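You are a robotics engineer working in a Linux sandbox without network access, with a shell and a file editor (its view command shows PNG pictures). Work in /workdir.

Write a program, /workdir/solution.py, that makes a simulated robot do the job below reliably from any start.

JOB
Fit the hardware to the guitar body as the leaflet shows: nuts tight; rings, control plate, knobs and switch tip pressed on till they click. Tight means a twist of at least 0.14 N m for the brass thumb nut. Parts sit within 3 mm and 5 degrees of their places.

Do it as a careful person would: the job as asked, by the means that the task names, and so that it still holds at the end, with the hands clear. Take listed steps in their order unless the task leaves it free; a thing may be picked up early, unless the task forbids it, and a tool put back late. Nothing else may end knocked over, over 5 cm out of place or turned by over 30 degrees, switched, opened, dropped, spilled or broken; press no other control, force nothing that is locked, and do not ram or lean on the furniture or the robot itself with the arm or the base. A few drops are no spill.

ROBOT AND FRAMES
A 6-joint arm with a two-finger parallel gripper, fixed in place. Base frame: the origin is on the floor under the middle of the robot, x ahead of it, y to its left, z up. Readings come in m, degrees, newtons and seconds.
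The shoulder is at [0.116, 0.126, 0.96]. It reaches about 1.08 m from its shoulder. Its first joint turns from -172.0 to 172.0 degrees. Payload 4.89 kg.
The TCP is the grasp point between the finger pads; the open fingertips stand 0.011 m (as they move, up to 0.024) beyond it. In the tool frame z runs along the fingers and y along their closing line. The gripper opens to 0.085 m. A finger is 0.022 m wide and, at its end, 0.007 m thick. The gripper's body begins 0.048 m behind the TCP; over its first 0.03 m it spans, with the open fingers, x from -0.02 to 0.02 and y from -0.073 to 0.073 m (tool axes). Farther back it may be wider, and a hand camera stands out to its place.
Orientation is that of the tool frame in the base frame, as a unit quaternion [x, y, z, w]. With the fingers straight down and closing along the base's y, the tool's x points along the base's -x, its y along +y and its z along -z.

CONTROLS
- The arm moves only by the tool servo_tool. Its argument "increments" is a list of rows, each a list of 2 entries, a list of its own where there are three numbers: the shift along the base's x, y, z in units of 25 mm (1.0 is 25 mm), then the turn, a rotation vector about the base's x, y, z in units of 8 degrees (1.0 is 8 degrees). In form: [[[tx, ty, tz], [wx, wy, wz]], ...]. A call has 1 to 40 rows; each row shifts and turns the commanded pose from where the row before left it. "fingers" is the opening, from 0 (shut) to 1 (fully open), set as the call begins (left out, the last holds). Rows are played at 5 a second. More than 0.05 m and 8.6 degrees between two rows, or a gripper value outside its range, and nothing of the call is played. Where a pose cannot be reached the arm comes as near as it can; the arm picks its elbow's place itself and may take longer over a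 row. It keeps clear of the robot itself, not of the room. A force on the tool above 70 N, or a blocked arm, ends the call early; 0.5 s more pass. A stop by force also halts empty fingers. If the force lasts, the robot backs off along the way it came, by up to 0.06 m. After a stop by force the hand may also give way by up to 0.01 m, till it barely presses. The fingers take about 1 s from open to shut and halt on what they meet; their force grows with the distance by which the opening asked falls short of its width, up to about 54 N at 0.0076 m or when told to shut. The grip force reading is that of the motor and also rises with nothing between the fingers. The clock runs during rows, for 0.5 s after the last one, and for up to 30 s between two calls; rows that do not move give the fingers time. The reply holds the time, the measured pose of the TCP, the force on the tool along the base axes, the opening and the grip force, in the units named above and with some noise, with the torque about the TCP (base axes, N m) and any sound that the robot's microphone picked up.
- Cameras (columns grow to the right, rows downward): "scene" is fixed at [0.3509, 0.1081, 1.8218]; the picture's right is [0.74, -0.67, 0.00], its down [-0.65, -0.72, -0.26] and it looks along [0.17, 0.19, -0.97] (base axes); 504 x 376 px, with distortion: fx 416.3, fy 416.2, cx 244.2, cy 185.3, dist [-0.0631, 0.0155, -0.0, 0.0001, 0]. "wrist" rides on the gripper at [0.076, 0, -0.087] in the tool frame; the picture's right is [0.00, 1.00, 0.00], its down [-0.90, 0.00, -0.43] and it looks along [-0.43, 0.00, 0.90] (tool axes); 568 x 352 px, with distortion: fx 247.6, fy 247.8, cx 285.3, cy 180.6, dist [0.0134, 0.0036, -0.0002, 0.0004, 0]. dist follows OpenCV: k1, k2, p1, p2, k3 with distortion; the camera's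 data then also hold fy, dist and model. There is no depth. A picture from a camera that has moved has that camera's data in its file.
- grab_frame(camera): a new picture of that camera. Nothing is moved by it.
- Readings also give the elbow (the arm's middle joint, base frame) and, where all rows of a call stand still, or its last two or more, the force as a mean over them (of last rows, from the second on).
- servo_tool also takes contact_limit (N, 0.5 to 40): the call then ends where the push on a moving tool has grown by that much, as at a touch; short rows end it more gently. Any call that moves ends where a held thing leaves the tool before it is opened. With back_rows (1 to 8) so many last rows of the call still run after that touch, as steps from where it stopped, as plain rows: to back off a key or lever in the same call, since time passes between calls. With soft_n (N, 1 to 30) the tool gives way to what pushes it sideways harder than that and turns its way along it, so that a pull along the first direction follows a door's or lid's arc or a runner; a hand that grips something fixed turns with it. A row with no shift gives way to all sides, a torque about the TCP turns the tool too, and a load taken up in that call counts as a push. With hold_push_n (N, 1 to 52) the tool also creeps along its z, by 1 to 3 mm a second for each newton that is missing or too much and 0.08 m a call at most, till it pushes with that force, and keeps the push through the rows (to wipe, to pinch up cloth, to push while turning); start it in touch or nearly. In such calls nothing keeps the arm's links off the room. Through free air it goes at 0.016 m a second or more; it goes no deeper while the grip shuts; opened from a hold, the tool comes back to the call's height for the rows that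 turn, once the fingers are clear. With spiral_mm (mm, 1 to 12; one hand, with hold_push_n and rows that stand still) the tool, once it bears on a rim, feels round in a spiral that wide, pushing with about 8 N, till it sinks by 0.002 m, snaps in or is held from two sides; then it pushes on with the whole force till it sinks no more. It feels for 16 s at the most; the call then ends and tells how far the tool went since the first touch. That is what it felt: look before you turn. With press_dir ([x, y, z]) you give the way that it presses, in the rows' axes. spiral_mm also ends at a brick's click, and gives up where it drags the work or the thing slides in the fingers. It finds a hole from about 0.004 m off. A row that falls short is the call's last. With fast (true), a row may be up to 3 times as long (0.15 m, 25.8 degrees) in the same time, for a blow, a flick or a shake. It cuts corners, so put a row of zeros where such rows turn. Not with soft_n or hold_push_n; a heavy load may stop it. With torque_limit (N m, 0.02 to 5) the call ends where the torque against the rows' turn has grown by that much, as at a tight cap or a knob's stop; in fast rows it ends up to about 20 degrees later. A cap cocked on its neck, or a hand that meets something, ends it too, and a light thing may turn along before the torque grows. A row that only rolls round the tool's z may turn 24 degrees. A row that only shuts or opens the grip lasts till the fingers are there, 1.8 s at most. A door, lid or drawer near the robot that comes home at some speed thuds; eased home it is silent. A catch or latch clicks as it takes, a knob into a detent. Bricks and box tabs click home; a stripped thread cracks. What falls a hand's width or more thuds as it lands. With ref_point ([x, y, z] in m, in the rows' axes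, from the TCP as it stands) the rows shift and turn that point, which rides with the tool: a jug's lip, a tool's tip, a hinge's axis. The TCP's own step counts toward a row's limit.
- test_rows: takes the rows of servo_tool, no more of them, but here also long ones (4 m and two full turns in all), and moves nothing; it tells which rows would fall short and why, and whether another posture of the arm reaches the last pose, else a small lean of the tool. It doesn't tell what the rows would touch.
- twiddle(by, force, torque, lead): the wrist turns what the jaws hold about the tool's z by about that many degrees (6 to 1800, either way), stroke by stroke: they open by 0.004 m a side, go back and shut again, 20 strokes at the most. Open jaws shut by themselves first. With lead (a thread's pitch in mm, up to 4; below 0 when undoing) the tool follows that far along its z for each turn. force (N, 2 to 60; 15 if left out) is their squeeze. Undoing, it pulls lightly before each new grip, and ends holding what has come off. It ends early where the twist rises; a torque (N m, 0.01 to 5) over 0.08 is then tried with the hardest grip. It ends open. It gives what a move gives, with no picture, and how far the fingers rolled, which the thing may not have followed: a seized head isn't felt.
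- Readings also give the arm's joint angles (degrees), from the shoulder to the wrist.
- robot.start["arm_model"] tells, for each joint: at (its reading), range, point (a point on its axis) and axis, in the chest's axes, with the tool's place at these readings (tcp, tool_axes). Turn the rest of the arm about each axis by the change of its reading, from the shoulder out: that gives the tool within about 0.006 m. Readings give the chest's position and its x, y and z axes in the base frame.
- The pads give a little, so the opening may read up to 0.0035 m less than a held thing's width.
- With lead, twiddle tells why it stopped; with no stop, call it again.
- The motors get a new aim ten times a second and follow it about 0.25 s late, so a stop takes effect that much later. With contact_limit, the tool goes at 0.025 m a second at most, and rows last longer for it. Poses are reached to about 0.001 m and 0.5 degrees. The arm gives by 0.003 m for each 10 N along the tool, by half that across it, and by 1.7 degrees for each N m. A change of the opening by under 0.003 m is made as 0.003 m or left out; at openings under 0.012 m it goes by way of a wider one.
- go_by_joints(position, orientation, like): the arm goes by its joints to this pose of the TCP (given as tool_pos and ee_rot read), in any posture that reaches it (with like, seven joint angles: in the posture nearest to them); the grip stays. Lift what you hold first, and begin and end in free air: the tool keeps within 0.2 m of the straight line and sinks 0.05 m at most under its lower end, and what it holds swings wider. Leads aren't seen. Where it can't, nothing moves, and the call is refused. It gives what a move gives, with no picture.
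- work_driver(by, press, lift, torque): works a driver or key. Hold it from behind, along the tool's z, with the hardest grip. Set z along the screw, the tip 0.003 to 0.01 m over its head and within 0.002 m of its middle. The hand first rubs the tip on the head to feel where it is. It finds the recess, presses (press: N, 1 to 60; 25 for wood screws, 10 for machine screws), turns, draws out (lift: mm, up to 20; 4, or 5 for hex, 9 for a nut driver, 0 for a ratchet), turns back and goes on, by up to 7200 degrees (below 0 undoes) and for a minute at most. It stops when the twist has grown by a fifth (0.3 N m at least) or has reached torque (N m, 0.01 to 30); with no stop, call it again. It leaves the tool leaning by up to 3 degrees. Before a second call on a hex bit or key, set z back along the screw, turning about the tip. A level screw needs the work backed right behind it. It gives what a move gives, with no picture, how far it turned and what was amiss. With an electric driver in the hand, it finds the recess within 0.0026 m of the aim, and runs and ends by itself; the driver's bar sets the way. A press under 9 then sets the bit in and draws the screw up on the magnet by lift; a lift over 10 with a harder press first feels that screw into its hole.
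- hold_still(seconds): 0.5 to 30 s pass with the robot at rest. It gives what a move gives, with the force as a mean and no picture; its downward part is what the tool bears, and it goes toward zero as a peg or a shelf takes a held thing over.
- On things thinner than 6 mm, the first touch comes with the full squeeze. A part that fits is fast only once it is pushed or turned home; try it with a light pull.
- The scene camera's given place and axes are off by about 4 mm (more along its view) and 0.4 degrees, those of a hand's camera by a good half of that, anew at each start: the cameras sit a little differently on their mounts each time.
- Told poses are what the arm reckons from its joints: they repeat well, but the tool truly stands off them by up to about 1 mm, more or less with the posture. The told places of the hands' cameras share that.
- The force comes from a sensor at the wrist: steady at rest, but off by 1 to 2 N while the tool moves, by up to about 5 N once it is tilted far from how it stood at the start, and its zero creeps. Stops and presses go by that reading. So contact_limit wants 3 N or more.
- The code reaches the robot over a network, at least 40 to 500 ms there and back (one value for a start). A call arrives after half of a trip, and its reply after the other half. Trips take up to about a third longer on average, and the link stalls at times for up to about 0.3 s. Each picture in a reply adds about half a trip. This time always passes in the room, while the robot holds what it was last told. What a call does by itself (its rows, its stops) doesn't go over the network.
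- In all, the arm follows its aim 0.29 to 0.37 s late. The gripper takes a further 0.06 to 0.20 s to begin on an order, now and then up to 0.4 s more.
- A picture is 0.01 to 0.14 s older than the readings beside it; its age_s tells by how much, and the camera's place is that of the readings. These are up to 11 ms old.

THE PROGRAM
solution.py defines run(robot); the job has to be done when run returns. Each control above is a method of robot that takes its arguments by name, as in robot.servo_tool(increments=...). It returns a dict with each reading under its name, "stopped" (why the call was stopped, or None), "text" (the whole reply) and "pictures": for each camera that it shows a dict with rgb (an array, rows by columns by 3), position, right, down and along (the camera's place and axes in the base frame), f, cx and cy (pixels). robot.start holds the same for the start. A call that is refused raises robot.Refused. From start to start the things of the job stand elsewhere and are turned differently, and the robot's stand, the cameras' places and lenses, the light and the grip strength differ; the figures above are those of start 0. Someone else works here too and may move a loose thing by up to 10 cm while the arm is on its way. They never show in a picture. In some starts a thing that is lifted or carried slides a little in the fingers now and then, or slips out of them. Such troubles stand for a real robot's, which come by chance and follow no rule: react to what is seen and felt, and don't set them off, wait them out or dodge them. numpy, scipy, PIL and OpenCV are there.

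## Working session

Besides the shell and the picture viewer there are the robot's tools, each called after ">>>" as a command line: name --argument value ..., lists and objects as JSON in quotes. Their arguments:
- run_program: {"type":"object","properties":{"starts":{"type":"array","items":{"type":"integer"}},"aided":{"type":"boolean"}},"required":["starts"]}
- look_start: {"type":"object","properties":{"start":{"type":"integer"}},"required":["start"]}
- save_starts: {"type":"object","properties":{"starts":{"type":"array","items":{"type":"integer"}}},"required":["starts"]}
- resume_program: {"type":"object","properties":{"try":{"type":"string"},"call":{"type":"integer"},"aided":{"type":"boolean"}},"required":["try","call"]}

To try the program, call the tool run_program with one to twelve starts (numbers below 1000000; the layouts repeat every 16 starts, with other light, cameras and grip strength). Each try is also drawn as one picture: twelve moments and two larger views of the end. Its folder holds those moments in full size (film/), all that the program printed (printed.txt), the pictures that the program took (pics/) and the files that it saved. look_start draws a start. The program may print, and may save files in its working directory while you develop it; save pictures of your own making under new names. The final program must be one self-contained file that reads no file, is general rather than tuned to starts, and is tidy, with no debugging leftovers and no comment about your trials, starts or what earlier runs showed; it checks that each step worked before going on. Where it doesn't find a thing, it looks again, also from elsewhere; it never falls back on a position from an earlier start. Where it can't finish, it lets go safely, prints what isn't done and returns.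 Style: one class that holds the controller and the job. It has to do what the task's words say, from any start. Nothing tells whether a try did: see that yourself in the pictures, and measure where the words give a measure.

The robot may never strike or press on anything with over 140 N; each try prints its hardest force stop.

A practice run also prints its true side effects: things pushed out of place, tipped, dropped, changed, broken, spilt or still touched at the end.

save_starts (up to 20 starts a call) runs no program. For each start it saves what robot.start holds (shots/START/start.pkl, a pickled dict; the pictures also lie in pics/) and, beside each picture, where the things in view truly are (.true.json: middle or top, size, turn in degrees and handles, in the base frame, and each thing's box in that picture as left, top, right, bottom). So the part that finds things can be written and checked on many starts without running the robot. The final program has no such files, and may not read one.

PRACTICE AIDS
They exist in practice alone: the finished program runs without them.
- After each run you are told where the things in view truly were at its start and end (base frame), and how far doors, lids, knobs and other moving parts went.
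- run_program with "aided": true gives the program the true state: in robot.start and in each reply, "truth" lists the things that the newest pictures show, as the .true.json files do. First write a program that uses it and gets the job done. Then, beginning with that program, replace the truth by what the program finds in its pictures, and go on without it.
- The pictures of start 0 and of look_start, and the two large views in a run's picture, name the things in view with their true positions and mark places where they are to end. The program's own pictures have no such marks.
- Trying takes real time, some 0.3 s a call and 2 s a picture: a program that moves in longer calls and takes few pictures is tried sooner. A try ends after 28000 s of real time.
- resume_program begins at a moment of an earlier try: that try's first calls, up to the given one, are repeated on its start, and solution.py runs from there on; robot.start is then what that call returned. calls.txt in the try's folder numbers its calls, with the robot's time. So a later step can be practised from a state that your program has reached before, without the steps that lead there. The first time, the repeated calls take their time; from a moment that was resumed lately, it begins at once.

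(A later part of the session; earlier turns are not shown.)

```bash
cd /workdir && cat src/a_geom.py
```

```text
"""Fit the hardware to a guitar body in the order of the leaflet.

Everything is found by fitting simple solid models to the pictures of the hand camera. Poses
are 4 x 4 matrices in metres; the models are written in millimetres, each standing on z = 0.
"""
from functools import cache
from itertools import product
from types import SimpleNamespace as Record

import cv2
import numpy as np
from scipy.interpolate import CubicSpline
from scipy.ndimage import map_coordinates, maximum_filter
from scipy.spatial.transform import Rotation

MM = 1e-3
X, Y, Z = np.eye(3)

# The tone of each paint on a level face, against that of the table, and how far it may stray.
PAINT = {name: k for k, name in enumerate("black brass cream hole maple mat paper red steel walnut".split())}
PAINTS = np.float32([(-0.17, -0.34, -1.2, 0.07, 0.08, 0.6), (0.07, 0.68, 0.0, 0.12, 0.25, 0.6),
                     (-0.13, -0.14, 0.3, 0.04, 0.06, 0.45), (-0.1, -0.15, -1.8, 0.4, 0.5, 0.8),
                     (-0.03, 0.01, 0.22, 0.04, 0.06, 0.4), (-0.25, -0.35, -0.3, 0.04, 0.06, 0.4),
                     (-0.16, -0.27, 0.3, 0.05, 0.06, 0.5), (0.34, -0.03, -0.43, 0.13, 0.15, 0.5),
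                     (-0.17, -0.27, 0.25, 0.05, 0.06, 0.5), (0.1, -0.09, -0.65, 0.07, 0.12, 0.4)])
# How the tone changes on an upright face; there brass mirrors the table.
SIDE_TONES = np.float32([(0.17, 0.45, -0.7) if name == "brass" else (0.04, 0.08, -0.75) for name in PAINT])


# ---------------------------------------------------------------- geometry

def pose(axes=np.eye(3), origin=(0, 0, 0)):
    T = np.eye(4)
    T[:3, :3], T[:3, 3] = axes, origin
    return T


def shift(x=0.0, y=0.0, z=0.0):
    return pose(origin=(x, y, z))


def turn(axis, degrees, about=np.zeros(3)):
    R = cv2.Rodrigues(np.asarray(axis, float) * np.radians(degrees))[0]
    return pose(R, about - R @ about)


def nudge(step):
    return pose(cv2.Rodrigues(np.asarray(step[3:6], float))[0], step[:3])


def inverse(T):
    return pose(T[:3, :3].T, -T[:3, :3].T @ T[:3, 3])


def apply(T, points):
    return points @ T[:3, :3].T + T[:3, 3]


def length(v):
    return np.linalg.norm(v, axis=-1)


def dot(a, b):
    return (a * b).sum(-1)


def unit(v):
    return v / np.maximum(length(v), 1e-12)[..., None]


def angle(a, b):
    return np.degrees(np.arccos(np.clip(dot(unit(a), unit(b)), -1, 1)))


def align(a, b, about=np.zeros(3)):
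    """The least turn that takes direction a to direction b."""
    axis = np.cross(a, b)
    if length(axis) < 1e-9:
        axis = np.cross(a, X if abs(a[0]) < 0.9 else Y)
    return turn(unit(axis), angle(a, b), about)


def rotation_between(A, B):
    return Rotation.from_matrix(B[:3, :3] @ A[:3, :3].T).as_rotvec(degrees=True)


def heading(degrees):
    a = np.radians(degrees)
    return np.stack([np.cos(a), np.sin(a), 0 * a], -1)


def yaw_of(T):
    return np.degrees(np.arctan2(T[1, 0], T[0, 0]))


# ---------------------------------------------------------------- solid models

def block(x, y, half_x, half_y, low, high, paint=None, edges=1.0, filled=True):
    """A box. `edges` is the trust in its edges, or in its lower and its upper ones; if not filled it is only a drawing."""
    return Record(round=False, middle=np.array([x, y, (low + high) / 2]) * MM, paint=paint,
                  half=np.array([half_x, half_y, (high - low) / 2]) * MM, edges=np.ones(2) * edges, filled=filled)


def disc(x, y, radius, low, high, paint=None, edges=1.0, filled=True):
    solid = block(x, y, radius, radius, low, high, paint, edges, filled)
    solid.round = True
    return solid


def spaced(half, step):
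    count = max(1, round(2 * half / step))
    return (np.arange(count) + 0.5) / count * 2 * half - half


def circle(radius, step):
    count = max(8, round(2 * np.pi * radius / step))
    return heading(np.arange(count) * 360 / count)


def edge_samples(solid, step):
    """Points on the edges of a solid as rows of (point, tangent, trust)."""
    half, rows = solid.half, []
    levels = {-half[2], half[2]}
    if solid.round:
        rows = [(d * half[0] + z * Z, np.cross(Z, d)) for z in levels for d in circle(half[0], step * 0.6)]
    else:
        for along, first, second in ((0, 1, 2), (1, 0, 2), (2, 0, 1)):
            if half[along] > 0.7 * MM:
                for a, b, c in product(spaced(half[along] - 0.6 * MM, step), {-half[first], half[first]},
                                       {-half[second], half[second]}):
                    point = np.zeros(3)
                    point[[along, first, second]] = a, b, c
                    rows.append((point, np.eye(3)[along]))
    return [[*(solid.middle + p), *t, solid.edges[int(p[2] > 0)]] for p, t in rows if solid.edges[int(p[2] > 0)]]


def face_samples(solid, step, inset):
    """Points on the faces of a solid as rows of (point, normal)."""
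    half, rows = solid.half, []
    inner = np.maximum(half - inset, 1e-5)
    for normal, first, second in ((2, 0, 1), (0, 1, 2), (1, 0, 2))[:1 if solid.round or not half[2] else 3]:
        for sign, a, b in product((-1, 1), spaced(inner[first], step), spaced(inner[second], step)):
            if not solid.round or np.hypot(a, b) <= inner[0]:
                point = np.zeros(3)
                point[[normal, first, second]] = sign * half[normal], a, b
                rows.append((point, sign * np.eye(3)[normal]))
    if solid.round:
        rows += [(d * half[0] + z * Z, d) for d in circle(half[0], step) for z in spaced(inner[2], step)]
    return np.array([[*(solid.middle + p), *n] for p, n in rows])


def bulk(solids):
    """Solids packed into arrays, for distances and lines of sight."""
    return Record(middle=np.array([s.middle for s in solids]), half=np.array([s.half for s in solids]),
                  round=np.array([s.round for s in solids]), slabs=[])


def distance(body, points):
    """Signed distance from points to a bulk, in its own frame."""
    away = np.abs(points[:, None] - body.middle)
    over = away - body.half
    if body.round.any():
        over[:, body.round, 0] = np.hypot(away[:, body.round, 0], away[:, body.round, 1]) - body.half[body.round, 0]
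        over[:, body.round, 1] = -1.0
    gap = (length(np.maximum(over, 0)) + np.minimum(over.max(2), 0)).min(1)
    for outline, top in body.slabs:
        over = np.stack([outline(points), points[:, 2] - top], 1)
        gap = np.minimum(gap, length(np.maximum(over, 0)) + np.minimum(over.max(1), 0))
    return gap


def hidden(body, eye, points, grow):
    """Which points the bulk, grown by a margin, hides from the eye."""
    half = body.half + grow
    ray = (points - eye)[:, None] + 1e-12
    start = eye - body.middle
    first, second = (-half - start) / ray, (half - start) / ray
    enter, leave = np.minimum(first, second), np.maximum(first, second)
    if body.round.any():
        flat, start = ray[..., :2], start[body.round, :2]
        a, b = (flat ** 2).sum(2), (flat * start).sum(2)
        square = b * b - a * ((start ** 2).sum(1) - half[body.round, 0] ** 2)
        root = np.sqrt(np.maximum(square, 0))
        enter[:, body.round, 0] = np.where(square > 0, (-b - root) / a, np.inf)
        leave[:, body.round, 0] = (-b + root) / a
    enter, leave = np.maximum(enter.max(2), 0), np.minimum(leave.min(2), 1)
    covered = ((enter < leave) & (half > 0).all(1)).any(1)
    for outline, top in body.slabs:
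        below = np.flatnonzero(points[:, 2] < top - MM)
        covered[below] |= outline(eye + ray[below, 0] * (top - eye[2]) / ray[below, 0, 2:]) < grow
    return covered


def model(solids, step=2.5 * MM):
    """What the eye and the hand need to know of a thing that is made of these solids."""
    filled = [s for s in solids if s.filled]
    shape = bulk(filled)
    edges = np.array([row for s in solids for row in edge_samples(s, step)])
    shape.edges = edges[distance(shape, edges[:, :3]) > -0.2 * MM]
    shape.posts = [s for s in solids if s.round and s.edges.any() and s.half[2] > 3 * MM]
    faces, shape.paints = [], []
    for solid in (s for s in solids if s.paint):
        rows = face_samples(solid, step * 1.3, 1.2 * MM)
        others = [s for s in solids if s is not solid and (s.filled or s.paint and solid.filled)]
        if others:
            keep = distance(bulk(others), rows[:, :3] + rows[:, 3:] * 0.1 * MM) > (MM if solid.filled else 0)
            rows = rows[keep]
        faces += list(rows)
        shape.paints += [PAINT[solid.paint]] * len(rows)
    shape.faces, shape.paints = np.array(faces), np.array(shape.paints, int)
    shape.skin = np.vstack([skin(s, 2 * step) for s in filled])
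    shape.low, shape.high = shape.skin.min(0), shape.skin.max(0)
    shape.centre = (shape.low + shape.high) / 2
    shape.radius = length(shape.high - shape.centre)
    return shape


def skin(solid, step):
    """Points all over a solid, its corners included."""
    if solid.round:
        levels = np.linspace(-1, 1, int(2 * solid.half[2] / step) + 2) * solid.half[2]
        points = [d * solid.half[0] + z * Z for d in circle(solid.half[0], step * 0.6) for z in levels]
        return solid.middle + np.array(points + [-solid.half[2] * Z, solid.half[2] * Z])
    grid = np.array(list(product(*(np.linspace(-1, 1, int(2 * h / step) + 2) for h in solid.half))))
    return solid.middle + grid[np.abs(grid).max(1) > 0.999] * solid.half


def hole(x, y, radius, z):
    return disc(x, y, radius, z, z, "hole", filled=False)


def part_model(solids, grips, rests, spins, step=2.5 * MM):
    """A part. `grips` are the (axis, box) across which it can be pinched, `rests` its directions
    that can point up, the usual ones first, and `spins` its turns about z that change nothing."""
    shape = model(solids, step)
    shape.grips, shape.rests, shape.spins, shape.is_round = grips, unit(np.array(rests)), spins, len(spins) > 2
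    shape.ups = np.array([turn(Z, spin)[:3, :3] @ up for up in shape.rests for spin in spins])
    shape.doubts = np.repeat([0.0, 0.02, 0.05, 0.05, 0.05][:len(rests)], len(spins))
    return shape


def pickup_model(wood):
    return part_model([block(0, 0, 18, 35, 0, 24, wood, 0.7), block(0, 0, 17, 34, 24, 25.5, wood, 0)]
                      + [block(x, 0, 1.5, 28, 25.8, 25.8, "steel", filled=False) for x in (-8, 8)],
                      [(axis, block(0, 0, 18, 35, 0, 24)) for axis in (X, Y)], (Z, X, Y, -Z), HALF_TURNS)


def guitar_model():
    """The body; its top is z = 0, x runs to the neck and the controls lie on the side of -y."""
    rim = np.array([
        (161.8, -28.2), (157.7, -50.0), (152.4, -69.5), (141.4, -87.9), (120.6, -96.5), (90.5, -99.4),
        (70.5, -96.8), (50.5, -93.1), (30.8, -97.8), (11.0, -109.9), (-18.8, -124.8), (-49.3, -132.0),
        (-79.5, -135.8), (-109.7, -131.6), (-140.2, -119.1), (-164.3, -95.9), (-175.2, -64.7),
        (-177.6, -30.0), (-173.8, 5.0), (-166.6, 39.8), (-156.5, 71.5), (-139.4, 99.9), (-109.4, 121.8),
        (-74.5, 132.6), (-39.0, 126.7), (-8.9, 114.4), (21.4, 101.5), (50.5, 90.0), (80.5, 95.1),
        (110.5, 103.0), (140.5, 106.9), (163.1, 99.6), (177.8, 75.5), (173.4, 49.8), (168.1, 27.2)]) * MM
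    run = np.r_[0, np.cumsum(length(np.diff(rim, axis=0)))]
    curve, along = CubicSpline(run, rim), np.linspace(0, run[-1], 160)
    cavities = np.array([(-10, 0, 18.6, 35.7), (63.8, 0, 18.5, 35.7), (-66.1, -96, 46.7, 10.8), (134, 0, 27, 28.1)])
    posts = [solid for side in (-1, 1) for solid in (
        disc(-62, 37 * side, 7.85, 0, 4), disc(-62, 37 * side, 2.25, 4, 18, edges=0),
        disc(-110, 41 * side, 6.9, 0, 2), disc(-110, 41 * side, 3, 2, 25, edges=0))]
    shape = model([block(*cavity, 0, 0, filled=False) for cavity in cavities] + posts, 3.5 * MM)
    edges = shape.edges
    on_post = distance(shape, edges[:, :3]) < MM
    edges = edges[(edges[:, 0] < 160 * MM) & ~(on_post & (edges[:, 2] < MM))]
    flat = np.zeros((len(along), 1))
    shape.rim = np.hstack([curve(along), flat])
    shape.edges = np.vstack([edges, np.hstack([shape.rim, unit(curve(along, 1)), flat, flat + 0.6])])
    shape.centre, shape.radius = np.zeros(3), 0.2
    shape.low, shape.high = shape.rim.min(0) - Z, shape.rim.max(0) + shape.high[2] * Z

    inside = np.zeros((600, 600), np.uint8)
    cv2.fillPoly(inside, [np.round(shape.rim[:, :2] / MM + 300).astype(np.int32)], 1)
    field = (cv2.distanceTransform(1 - inside, cv2.DIST_L2, 5) - cv2.distanceTransform(inside, cv2.DIST_L2, 5)) * MM

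    def outline(points):
        return map_coordinates(field, points[:, 1::-1].T / MM + 300, order=1, mode="nearest")

    def top_face(points):
        beside = (abs(points[:, None, :2] - cavities[:, :2] * MM) - cavities[:, 2:] * MM).max(2).min(1)
        return np.maximum(outline(points), -beside)

    shape.outline, shape.slabs = outline, [(top_face, 0.0), (outline, -CAVITY_DEPTH)]
    faces = face_samples(block(0, 0, 180, 140, -1, 0), 0.02, 0)
    shape.faces = faces[(faces[:, 5] > 0) & (top_face(faces) < -6 * MM)]
    shape.paints = np.full(len(shape.faces), PAINT["red"])
    return shape


def finger_reach(opening):
    """How far the fingertips stand beyond the TCP; they swing forward as they shut."""
    return np.sqrt(0.0575 ** 2 - (opening / 2 - 0.0057) ** 2) - 0.033


def hand_solids(opening, swell=0.0):
    """The pads first, then the rest of the fingers and the gripper's body, in the tool frame."""
    gap, tip = opening / 2 / MM, finger_reach(opening) / MM
    layers = ((11 + swell, 0, 7.2 + swell, 37.5, 0), (8, 0, 13, 38, 17), (13.5, 2, 22, 52, 36))
    fingers = [block(0, side * (gap + (inner + outer) / 2), half, (outer - inner) / 2, tip - back, tip - front)
               for half, inner, outer, back, front in layers for side in (-1, 1)]
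    links = [block(0, side * (gap + 16), 19.5, 16, tip - 75, tip - 46) for side in (-1, 1)]
    return fingers + links + [block(0, 0, 20, max(gap + 32, 64), -100, -50), disc(0, 0, 52, -170, -78)]


@cache
def hand_skin(millimetres):
    """Points all over the hand at an opening, and the room that each of them needs."""
    solids = hand_solids(millimetres * MM, 1.0)
    skins = [skin(solid, (5 if k < 2 else 12) * MM) for k, solid in enumerate(solids)]
    margins = [np.full(len(points), (0.4, 1.0, 3.0)[min(k // 2, 2)] * MM) for k, points in enumerate(skins)]
    return np.vstack(skins), np.concatenate(margins)


ATTITUDES = np.array([turn(heading(towards), lean) @ turn(Z, spin) @ turn(Y, 180) for spin in range(0, 360, 15)
                      for lean, towards in [(0, 0), *product((10, 20, 30, 40), range(0, 360, 30))]])
GUITAR_HEIGHT = 40 * MM
CAVITY_DEPTH = 12 * MM
MAT_HEIGHT = 9 * MM
MAT_OFFSET = 0.31
LEANING_GAP = 2.8 * MM
FLOORS = (0.0, MAT_HEIGHT, GUITAR_HEIGHT, GUITAR_HEIGHT - CAVITY_DEPTH, GUITAR_HEIGHT + 13.5 * MM)
GUITAR = guitar_model()
MAT = model([block(0, 0, 80, 130, 0, 9, "mat")], 9 * MM)
LEAFLET = model([block(0, 161, 210, 161, -3, 0, "paper")], 15 * MM)
LEAFLET_FOOT = model([block(0, 96, 212, 98, 0, 20)], 0.1)
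LEAFLET_LEAN = turn(X, 55)
HALF_TURNS, ANY_TURN = (0, 180), range(0, 360, 15)
SHAPES = {
    "walnut pickup": pickup_model("walnut"),
    "maple pickup": pickup_model("maple"),
    "ring": part_model([block(x, 0, 2.5, 44, 0, 8.8, "cream", 0) for x in (-21.5, 21.5)]
                       + [block(0, y, 19, 4, 0, 8.8, "cream", 0) for y in (-40, 40)]
                       + [block(0, 0, 24, 44, 0, 8.8, filled=False), block(0, 0, 19, 36, 0, 8.8, filled=False)],
                       [(X, block(0, 0, 24, 44, 0, 8.8))] + [(Y, block(0, y, 19, 4, 0, 8.8)) for y in (-40, 40)],
                       (Z,), HALF_TURNS),
    "control plate": part_model([block(0, 0, 14.8, 54, 11, 13, "steel"), block(0, 0, 10, 46, 0, 11, edges=0),
                                 disc(0, 36, 5.7, 13, 14.2, "black"), disc(0, 36, 2, 14.2, 30, "black", 0.5)]
                                + [solid for y in (-36, 0) for solid in (
                                    disc(0, y, 5.5, 13, 15, edges=0), disc(0, y, 3, 15, 28, edges=0.3))],
                                [(X, block(0, 0, 14.8, 54, 9.5, 13)), (Z, block(0, 0, 10, 46, 0, 13))],
                                [Z] + [(side * x, 0, z) for x, z in ((79, -62), (92, 40)) for side in (-1, 1)], (0,)),
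    "tailpiece": part_model([block(0, 0, 8.9, 51.9, 0, 12, "black")]
                            + [hole(0, y, 3.55, z) for y in (-41, 41) for z in (0, 12)],
                            [(axis, block(0, 0, 8.9, 51.9, 0, 12)) for axis in (X, Z)], (Z, X, Y), HALF_TURNS),
    "bridge": part_model([block(0, 0, 7, 43.8, 0, 11, "steel")]
                         + [block(0, (k - 2.5) * 10.4, 2.8, 3.8, 11, 14, "brass", 0.4) for k in range(6)]
                         + [disc(0, y, 2.95, z, z, filled=False) for y in (-37, 37) for z in (0, 11)],
                         [(X, block(0, 0, 7, 43.8, 0, 11)), (Z, block(0, 0, 2.8, 30, 0, 14))]
                         + [(Z, block(0, y, 7, 6.3, 0, 11)) for y in (-37.5, 37.5)],
                         (Z, X, Y, -Z), HALF_TURNS),
    "nut": part_model([disc(0, 0, 5.2, 0, 2.7, edges=0.7), disc(0, 0, 9.3, 2.7, 13.2, "brass"),
                       *(disc(0, 0, 3.1, z, z, filled=False) for z in (0, 13.2))],
                      [(Y, block(0, 0, 0, 9.55, 3, 13)), (Z, block(0, 0, 4, 4, 0, 13))],
                      (Z, X, -Z), ANY_TURN, 2 * MM),
    "knob": part_model([disc(0, 0, 9, 0, 8, "walnut", (0.7, 0)), disc(0, 0, 8.5, 8, 16, "walnut", (0, 1)),
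                        disc(0, 0, 8.5, 16, 16, "maple", 0, False), hole(0, 0, 3.1, 0)],
                       [(Y, block(0, 0, 0, 9.1, 0, 16)), (Z, block(0, 0, 7, 7, 0, 16))],
                       (Z, X, -Z), ANY_TURN, 2 * MM),
    "switch tip": part_model([disc(0, 0, 6.1, 0, 17.4, "cream"), disc(0, 0, 4.8, 17.4, 18.5, "cream", 0.5),
                              hole(0, 0, 2, 0)],
                             [(Y, block(0, 0, 0, 6.1, 0, 17.4)), (Z, block(0, 0, 3.5, 3.5, 0, 18.5))],
                             (X, Z, -Z), ANY_TURN, 1.5 * MM),
}


def resting(shape, up):
    """The pose of a shape that lies on z = 0 over the origin, with its direction `up` pointing up."""
    T = align(up, Z) @ shift(*-shape.centre)
    return shift(z=-apply(T, shape.skin)[:, 2].min()) @ T


def levelled(shape, T):
    """The pose turned about its centre till the shape lies in the nearest of its rests."""
    up = shape.ups[np.argmax(shape.ups @ T[2, :3])]
    if shape.is_round and abs(up[2]) < 0.5:
        up = unit(T[2, :3] * [1, 1, 0])
    return align(T[:3, :3] @ up, Z, apply(T, shape.centre)) @ T


def is_level(shape, T):
    return length(apply(levelled(shape, T), shape.skin) - apply(T, shape.skin)).max() < 1.5 * MM


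def ranked(trials):
    """Trials, each a tuple that begins with a score, the best first."""
    return sorted(trials, key=lambda trial: -trial[0])


def best_of(trials):
    return ranked([*trials, (-1.0, None)])[0]


def grasp_table(shape):
    """Every way to pinch a part: tool poses in its frame, with widths, costs and families of like attitude."""
    poses, rows = [], []
    for across, box in shape.grips:
        inward, width = X if across[2] else -Z, 2 * box.half @ across
        frame = pose(np.stack([np.cross(across, inward), across, inward], 1), box.middle)
        half = abs(box.half @ frame[:3, :3])
        patch = np.array([(a, 0, b) for a in spaced(half[0], 2 * MM) for b in spaced(half[2], MM)])
        most = min(1.0, 0.022 / max(half) / 2) * len(patch)
        for pitch in (0,) if shape.is_round and across[2] else range(0, 360, 5):
            local = patch @ turn(Y, pitch)[:3, :3]
            tips = np.array(list(product(np.arange(-4, 5) * max(2.5 * MM, max(half) / 6), [0],
                                         local[:, 2].min() + np.arange(1.0, 34 + max(half) / MM) * MM)))
            inside = tips[:, None] - local
            inside = np.minimum(0.011 - abs(inside[..., 0]), 0.018 - abs(inside[..., 2] - 0.018))
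            hold = np.clip(inside / (3 * MM), 0, 1)
            firm = hold.sum(1) > 0.012 * most
            hold, tips, depths = hold[firm], tips[firm], inside[firm].max(1)
            lever = length(apply(frame, hold @ patch / hold.sum(1)[:, None]) - shape.centre)
            costs = 400 * lever + 100 * abs(tips[:, 0]) + 60 * width - 12 * np.log(np.minimum(hold.sum(1) / most, 0.8))
            for flip in (0, 180):
                tools = np.tile(turn(Z, flip), (len(tips), 1, 1))
                tools[:, :3, 3] = tips - finger_reach(width) * Z
                poses.append(frame @ turn(Y, pitch) @ tools)
                rows += [(width, depth, cost, len(poses)) for depth, cost in zip(depths, costs)]
    widths, depths, costs, families = np.transpose(rows)
    return Record(poses=np.concatenate(poses), widths=widths, depths=depths, costs=costs, families=families)


def stages(shape):
    """Poses to set a part down in: those upright, leaning so that it drops upright, on its end and on its side."""
    if shape.is_round:
        return [resting(shape, Z)], [], [], [resting(shape, -X)]
    ups = np.unique(shape.ups.round(3), axis=0)
    return ([resting(shape, Z)], [shift(z=LEANING_GAP) @ resting(shape, turn(Y, lean)[:3, 2]) for lean in (-40, 40)],
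            *([resting(shape, up) for up in ups if abs(up[axis]) > 0.9] for axis in (1, 0)))


def slot(name, x, y, entry, rest, seat, yaw=0, press=None):
    """A part's place on the guitar. Its underside engages at the height `entry`, comes to lie at `rest`
    and ends at `seat`; `press` is the (height on the part, opening) for fingertips that press it home."""
    return Record(name=name, pose=shift(x * MM, y * MM) @ turn(Z, yaw), entry=entry * MM, rest=rest * MM,
                  seat=seat * MM, press=press and np.array(press) * MM, part=None, done=False)


SLOTS = [slot("walnut pickup", -10, 0, 0, -12, -12), slot("maple pickup", 63.8, 0, 0, -12, -12),
         *(slot("ring", x, 0, 13.5, 2, 0, press=(8.8, 41)) for x in (-10, 63.8)),
         slot("tailpiece", -110, 0, 25, 2, 2), slot("bridge", -62, 0, 18, 4, 4),
         *(slot("nut", -110, y, 25, 19.8, 14) for y in (-41, 41)),
         slot("control plate", -66.1, -96, 0, -6, -11, -90, press=(13, 16)),
         slot("switch tip", -30.1, -96, 19, 10.5, 5, press=(18.7, 0)),
         *(slot("knob", x, -96, 16.5, 6.7, 5, press=(16, 0)) for x in (-102.1, -66.1))]
PLATE = [slot.name for slot in SLOTS].index("control plate")
```

```bash
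cd /workdir && cat src/b_vision.py
```

```text
# ---------------------------------------------------------------- pictures

def make_view(picture):
    """A picture with its camera; `told` is the camera's pose as the robot gives it."""
    axes = Rotation.from_matrix(np.stack([picture[k] for k in ("right", "down", "along")], 1)).as_matrix()
    told = pose(axes, picture["position"])
    return Record(told=told, pose=told, image=cv2.GaussianBlur(np.float32(picture["rgb"]), (0, 0), 0.6),
                  focal=np.array([picture["f"], picture.get("fy", picture["f"])]),
                  middle=np.array([picture["cx"], picture["cy"]]),
                  lens=np.asarray(picture.get("dist", np.zeros(5)), float), hand=[], table=None)


def to_pixels(view, points):
    """Pixels of points that are given in the camera's frame."""
    flat = points[..., :2] / np.maximum(points[..., 2:], MM)
    x, y = flat[..., 0], flat[..., 1]
    k1, k2, p1, p2, k3 = view.lens
    r = np.minimum(x * x + y * y, 3.0)
    bent = np.stack([x * k + 2 * p1 * x * y + p2 * (r + 2 * x * x),
                     y * k + p1 * (r + 2 * y * y) + 2 * p2 * x * y], -1)
    return bent * view.focal + view.middle


def project(view, points):
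    return to_pixels(view, apply(inverse(view.pose), points))


def sample(image, pixels, how=cv2.INTER_LINEAR):
    grid = np.float32(pixels).reshape(len(pixels), -1, 2)
    values = cv2.remap(image, grid[..., 0], grid[..., 1], how, borderMode=cv2.BORDER_REPLICATE)
    return values.reshape(pixels.shape[:-1] + image.shape[2:])


def in_sight(view, points, things):
    """Which points the view shows; `things` are the (shape, pose) that may be in the way."""
    pixels = project(view, points)
    seen = ((pixels > 3) & (pixels < np.array(view.image.shape[1::-1]) - 4)).all(1)
    for (shape, T), grow in [(t, 0.6 * MM) for t in view.hand] + [(t, -0.1 * MM) for t in things]:
        if seen.any():
            back = inverse(T)
            seen[seen] = ~hidden(shape, apply(back, view.pose[:3, 3]), apply(back, points[seen]), grow)
    return seen


def edges_from(shape, eye):
    """The edges of a shape with the flanks of its round solids, as seen from a point in its frame."""
    rows = [shape.edges]
    for post in shape.posts:
        to_eye = (eye - post.middle) * [1, 1, 0]
        lean = min(post.half[0] / max(length(to_eye), 1e-6), 1.0)
        for side, z in product((-1, 1), spaced(post.half[2] - MM, 1.5 * MM)):
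            out = unit(to_eye) * lean + side * np.cross(Z, unit(to_eye)) * np.sqrt(1 - lean ** 2)
            rows.append([[*(post.middle + out * post.half[0] + z * Z), *Z, post.edges.mean() * (lean < 0.3)]])
    return np.vstack(rows)


def outline_in(view, shape, T, others):
    """The edge points of a shape that a view shows: world points, pixels, normals and trust."""
    rows = edges_from(shape, apply(inverse(T), view.pose[:3, 3]))
    rows = rows[in_sight(view, apply(T, rows[:, :3]), [(shape, T), *others])]
    points = apply(T, rows[:, :3])
    pixels = project(view, points)
    run = project(view, points + rows[:, 3:6] @ T[:3, :3].T * 1e-4) - pixels
    scale = view.focal[0] * 1e-4 / length(points - view.pose[:3, 3])
    tangents = unit(run)
    normals = tangents[:, ::-1] * [1, -1]
    apart = pixels[None] - pixels[:, None]
    across, along = np.abs((apart * normals[:, None]).sum(2)), np.abs((apart * tangents[:, None]).sum(2))
    crowded = ((across > 0.7) & (across < 2.2) & (along < 2.5) & (np.abs(tangents @ tangents.T) > 0.97)).any(1)
    return points, pixels, normals, rows[:, 6] * np.minimum(length(run) / scale, 1) * np.where(crowded, 0.4, 1)


def find_edges(view, pixels, normals, reach):
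    """Along each normal, how far off the likeliest edge is and how clear it is, from 0 to 1."""
    steps = np.arange(-reach - 1.5, reach + 1.6, 0.5)
    tangents = normals[:, ::-1] * [-1, 1]
    grid = (pixels[:, None, None] + steps[:, None, None] * normals[:, None, None]
            + np.array([-1, 0, 1])[:, None] * tangents[:, None, None])
    patch = sample(view.image, grid, cv2.INTER_CUBIC)
    profile = patch.mean(2)
    slope = length(profile[:, 2:] - profile[:, :-2])
    skew = length(patch[:, 1:-1, 2] - patch[:, 1:-1, 0]) / 2
    contrast = np.maximum(slope - skew, 0) / (length(profile[:, 1:-1]) + 40)
    peaks = (slope[:, 1:-1] >= slope[:, 2:]) & (slope[:, 1:-1] > slope[:, :-2])
    clear = (contrast / (contrast + 0.03))[:, 1:-1] * peaks
    best, row = np.argmax(clear * np.exp(-0.5 * (steps[2:-2] / reach) ** 2), 1), np.arange(len(pixels))
    before, at, after = (slope[row, best + k] for k in range(3))
    fine = np.clip(0.5 * (before - after) / np.minimum(before - 2 * at + after, -1e-6), -0.5, 0.5)
    return steps[2:-2][best] + 0.5 * fine, clear[row, best]


def pixel_slopes(view, points, normals, about, axes):
    """How pixels move along their normals as points shift along and turn about these axes."""
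    moves = [np.broadcast_to(a, points.shape) for a in axes.T] + [np.cross(a, points - about) for a in axes.T]
    moved = project(view, points + np.array(moves) * 1e-5) - project(view, points)
    return (moved * normals).sum(2).T / 1e-5


def fit(shape, start, views, freedom, reaches, others=(), axes=np.eye(3), mount=None):
    """Move a shape from `start` till its edges lie on those of the views.

    `freedom` is how far (mm, degrees) it may be off along and about `axes`. With `mount`, the
    place of the camera on the hand is fitted too, and kept in that record.
    """
    spread = np.r_[np.array(freedom[:3]) * MM, np.radians(freedom[3:])]
    if mount:
        spread = np.r_[spread, [5 * MM] * 3, np.radians([0.6] * 3)]
    state, T = np.zeros(len(spread)), start
    frame = pose(axes, apply(start, shape.centre))
    for reach in reaches:
        slopes, offsets, trusts = [], [], []
        for view in views:
            points, pixels, normals, trust = outline_in(view, shape, T, others)
            if len(points) < 4:
                continue
            offset, clear = find_edges(view, pixels, normals, reach)
            slope = pixel_slopes(view, points, normals, apply(T, shape.centre), axes)
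            if mount:
                slope = np.hstack([slope, -pixel_slopes(view, points, normals, view.pose[:3, 3], view.pose[:3, :3])])
            slopes.append(slope * spread)
            offsets.append(offset)
            trusts.append(trust * clear ** 2)
        if not slopes:
            break
        slope, offset, trust = np.vstack(slopes), np.concatenate(offsets), np.concatenate(trusts)
        step = np.zeros(len(spread))
        for _ in range(5):
            weight = trust / (1 + ((offset - slope @ step) / (0.35 * reach)) ** 2) / (0.7 * reach) ** 2
            step = np.linalg.solve(slope.T @ (slope * weight[:, None]) + np.eye(len(spread)),
                                   slope.T @ (weight * offset) - state)
        state += step
        T = frame @ nudge(state * spread) @ inverse(frame) @ start
        if mount:
            mount.pose = mount.pose @ nudge((step * spread)[6:])
            for view in views:
                view.pose = view.told @ mount.pose
    return T


def tone(rgb):
    """Colours as the logarithms of red over green, green over blue, and green."""
    return np.log(np.maximum(rgb, 0) + 4) @ np.float32([[1, 0, 0], [-1, 1, 1], [0, -1, 0]])


def likeness(tones, paints, upward=1.0):
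    """How well tones, taken against that of the table, suit these paints; side faces are darker and vary more."""
    side = 1 - np.clip(upward, 0, 1)[..., None]
    off = (tones - PAINTS[paints, :3] - side * SIDE_TONES[paints]) / PAINTS[paints, 3:] / (1 + 0.7 * side)
    return 1 / (1 + dot(off, off) / 4) ** 2


def edge_match(shape, T, views, others=(), share=0.0):
    """How well the views bear out the edges of a shape at T, from 0 to 1; at least this share of them should show."""
    found, sought = 0.0, 3.0
    for view in views:
        _, pixels, normals, trust = outline_in(view, shape, T, others)
        if len(pixels):
            offset, clear = find_edges(view, pixels, normals, 1.5)
            found += trust @ (clear * np.exp(-0.5 * (offset / 0.8) ** 2))
            sought += trust.sum()
    return found / max(sought, share * shape.edges[:, 6].sum())


def paint_match(shape, T, views, others=()):
    """How well the views bear out its paints, from 0 to 1. A hole has to be darker than the face around it."""
    points, normals = apply(T, shape.faces[:, :3]), shape.faces[:, 3:] @ T[:3, :3].T
    found, sought = np.zeros((2, len(PAINTS)))
    for view in views:
        seen = dot(unit(view.pose[:3, 3] - points), normals) > 0.35
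        seen &= (shape.paints != PAINT["steel"]) | (normals[:, 2] > 0.5)
        seen[seen] = in_sight(view, points[seen] + normals[seen] * 0.2 * MM, [(shape, T), *others])
        if seen.any():
            paints, facing = shape.paints[seen], normals[seen]
            tones = tone(sample(view.image, project(view, points[seen]))) - view.table
            suits, weights = likeness(tones, paints, facing[:, 2]), np.clip(facing[:, 2], 0.3, 1)
            holes = paints == PAINT["hole"]
            around = ~holes & (facing @ facing[np.argmax(holes)] > 0.9)
            if around.any():
                suits[holes] = np.clip((np.median(tones[around, 2]) - tones[holes, 2]) / 0.6, 0, 1)
                weights[holes] = 3.0
            found += np.bincount(paints, suits * weights, len(PAINTS))
            sought += np.bincount(paints, weights, len(PAINTS))
    if not sought.any():
        return 0.0
    return np.exp(np.average(np.log(found / np.maximum(sought, 1e-9) + 0.03), weights=sought ** 0.3))


def score(shape, T, views, others=(), share=0.0):
    return edge_match(shape, T, views, others, share) * (0.15 + paint_match(shape, T, views, others))


# ---------------------------------------------------------------- searching

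def chart(views, frame, half, cell, others=()):
    """Evidence on a grid of level planes: for a height, maps of edges in 8 directions and of each paint."""
    x, y = np.meshgrid(*(np.arange(-h, h, cell) for h in half))
    flat = np.stack([x, y, 0 * x], -1)
    sides = np.float32(heading(np.arange(8) * 22.5))

    @cache
    def layer(level):
        points = apply(frame, flat + level * 2 * cell * Z)
        total, count = np.zeros((8 + len(PAINTS),) + x.shape, np.float32), np.zeros(x.shape, np.float32)
        for view in views:
            coarse = points[2::4, 2::4]
            seen = in_sight(view, coarse.reshape(-1, 3), others).reshape(coarse.shape[:2])
            if not seen.any():
                continue
            seen = cv2.resize(np.float32(seen), x.shape[::-1]) ** 2
            blur = 0.4 * cell * view.focal[0] / length(view.pose[:3, 3] - coarse).min()
            image = sample(cv2.GaussianBlur(view.image, (0, 0), blur), project(view, points))
            down, right = np.gradient(image, axis=(0, 1))
            slopes = np.array([length(right * a + down * b) for a, b, _ in sides])
            contrast = np.maximum(slopes - np.roll(slopes, 4, 0), 0) / (length(image) + 40)
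            tones = tone(image) - view.table
            total += seen * np.array([*(contrast / (contrast + 0.03)), *(likeness(tones, p) for p in PAINT.values())])
            count += seen
        return total / np.maximum(count, 0.7)

    return Record(layer=layer, frame=frame, cell=cell, points=flat)


def stencil(shape, rest, cell):
    """The edges and paints of a resting shape that show from above, as rows of (point, channel, weight)."""
    back = inverse(rest)

    def shown(points):
        return sum(~hidden(shape, apply(back, 0.3 * Z + 0.08 * side), points, -0.1 * MM)
                   for side in heading(np.arange(4) * 90.0 + 45)) >= 3

    edges = edges_from(shape, apply(back, Z))
    tangents = edges[:, 3:6] @ rest[:3, :3].T
    flanks = np.arange(len(edges)) >= len(shape.edges)
    keep = (shown(edges[:, :3]) | flanks) & (abs(tangents[:, 2]) < 0.85) & (edges[:, 6] > 0)
    top = (shape.faces[:, 3:] @ rest[2, :3] > 0.5) & shown(shape.faces[:, :3] + shape.faces[:, 3:] * 0.2 * MM)
    keep, top = (np.flatnonzero(k)[::1 + k.sum() // most] for k, most in ((keep, 70), (top, 45)))
    weights = np.bincount(shape.paints[top], minlength=len(PAINTS))[shape.paints[top]] ** -0.6
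    return Record(edges=apply(rest, edges[keep, :3]), trusts=edges[keep, 6] / edges[keep, 6].sum(),
                  normals=np.degrees(np.arctan2(tangents[keep, 1], tangents[keep, 0])) + 90,
                  faces=apply(rest, shape.faces[top, :3]), paints=shape.paints[top],
                  weights=weights / max(weights.sum(), 1e-9))


def search(maps, shape, rest, floors, spins, count):
    """The likeliest poses of a shape that rests in a given way; `floors` maps heights to where they are."""
    marks, (rows, columns) = stencil(shape, rest, maps.cell), maps.points.shape[:2]

    def gather(points, channels, weights):
        total = np.zeros((rows, columns), np.float32)
        for (x, y, level), channel, weight in zip(np.int32(np.round(points / maps.cell / [1, 1, 2])), channels, weights):
            total[max(-y, 0):rows - max(y, 0), max(-x, 0):columns - max(x, 0)] += np.float32(weight) * maps.layer(
                level)[channel, max(y, 0):rows + min(y, 0), max(x, 0):columns + min(x, 0)]
        return total

    poses = [shift(z=height) @ turn(Z, spin) for height in floors if np.any(floors[height]) for spin in spins]
    best, which = np.zeros((rows, columns), np.float32), np.zeros((rows, columns), int)
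    for k, T in enumerate(poses):
        edges = gather(apply(T, marks.edges), np.int32(np.round((marks.normals + yaw_of(T)) / 22.5)) % 8, marks.trusts)
        value = edges * (0.15 + gather(apply(T, marks.faces), 8 + marks.paints, marks.weights)) * floors[T[2, 3]]
        which[value > best] = k
        best = np.maximum(best, value)
    peaks = np.argwhere((best == maximum_filter(best, int(8 * MM / maps.cell) + 3)) & (best > 0.02))
    peaks = sorted(map(tuple, peaks), key=lambda peak: -best[peak])[:count]
    return [maps.frame @ shift(*maps.points[p]) @ poses[which[p]] @ rest for p in peaks]
```

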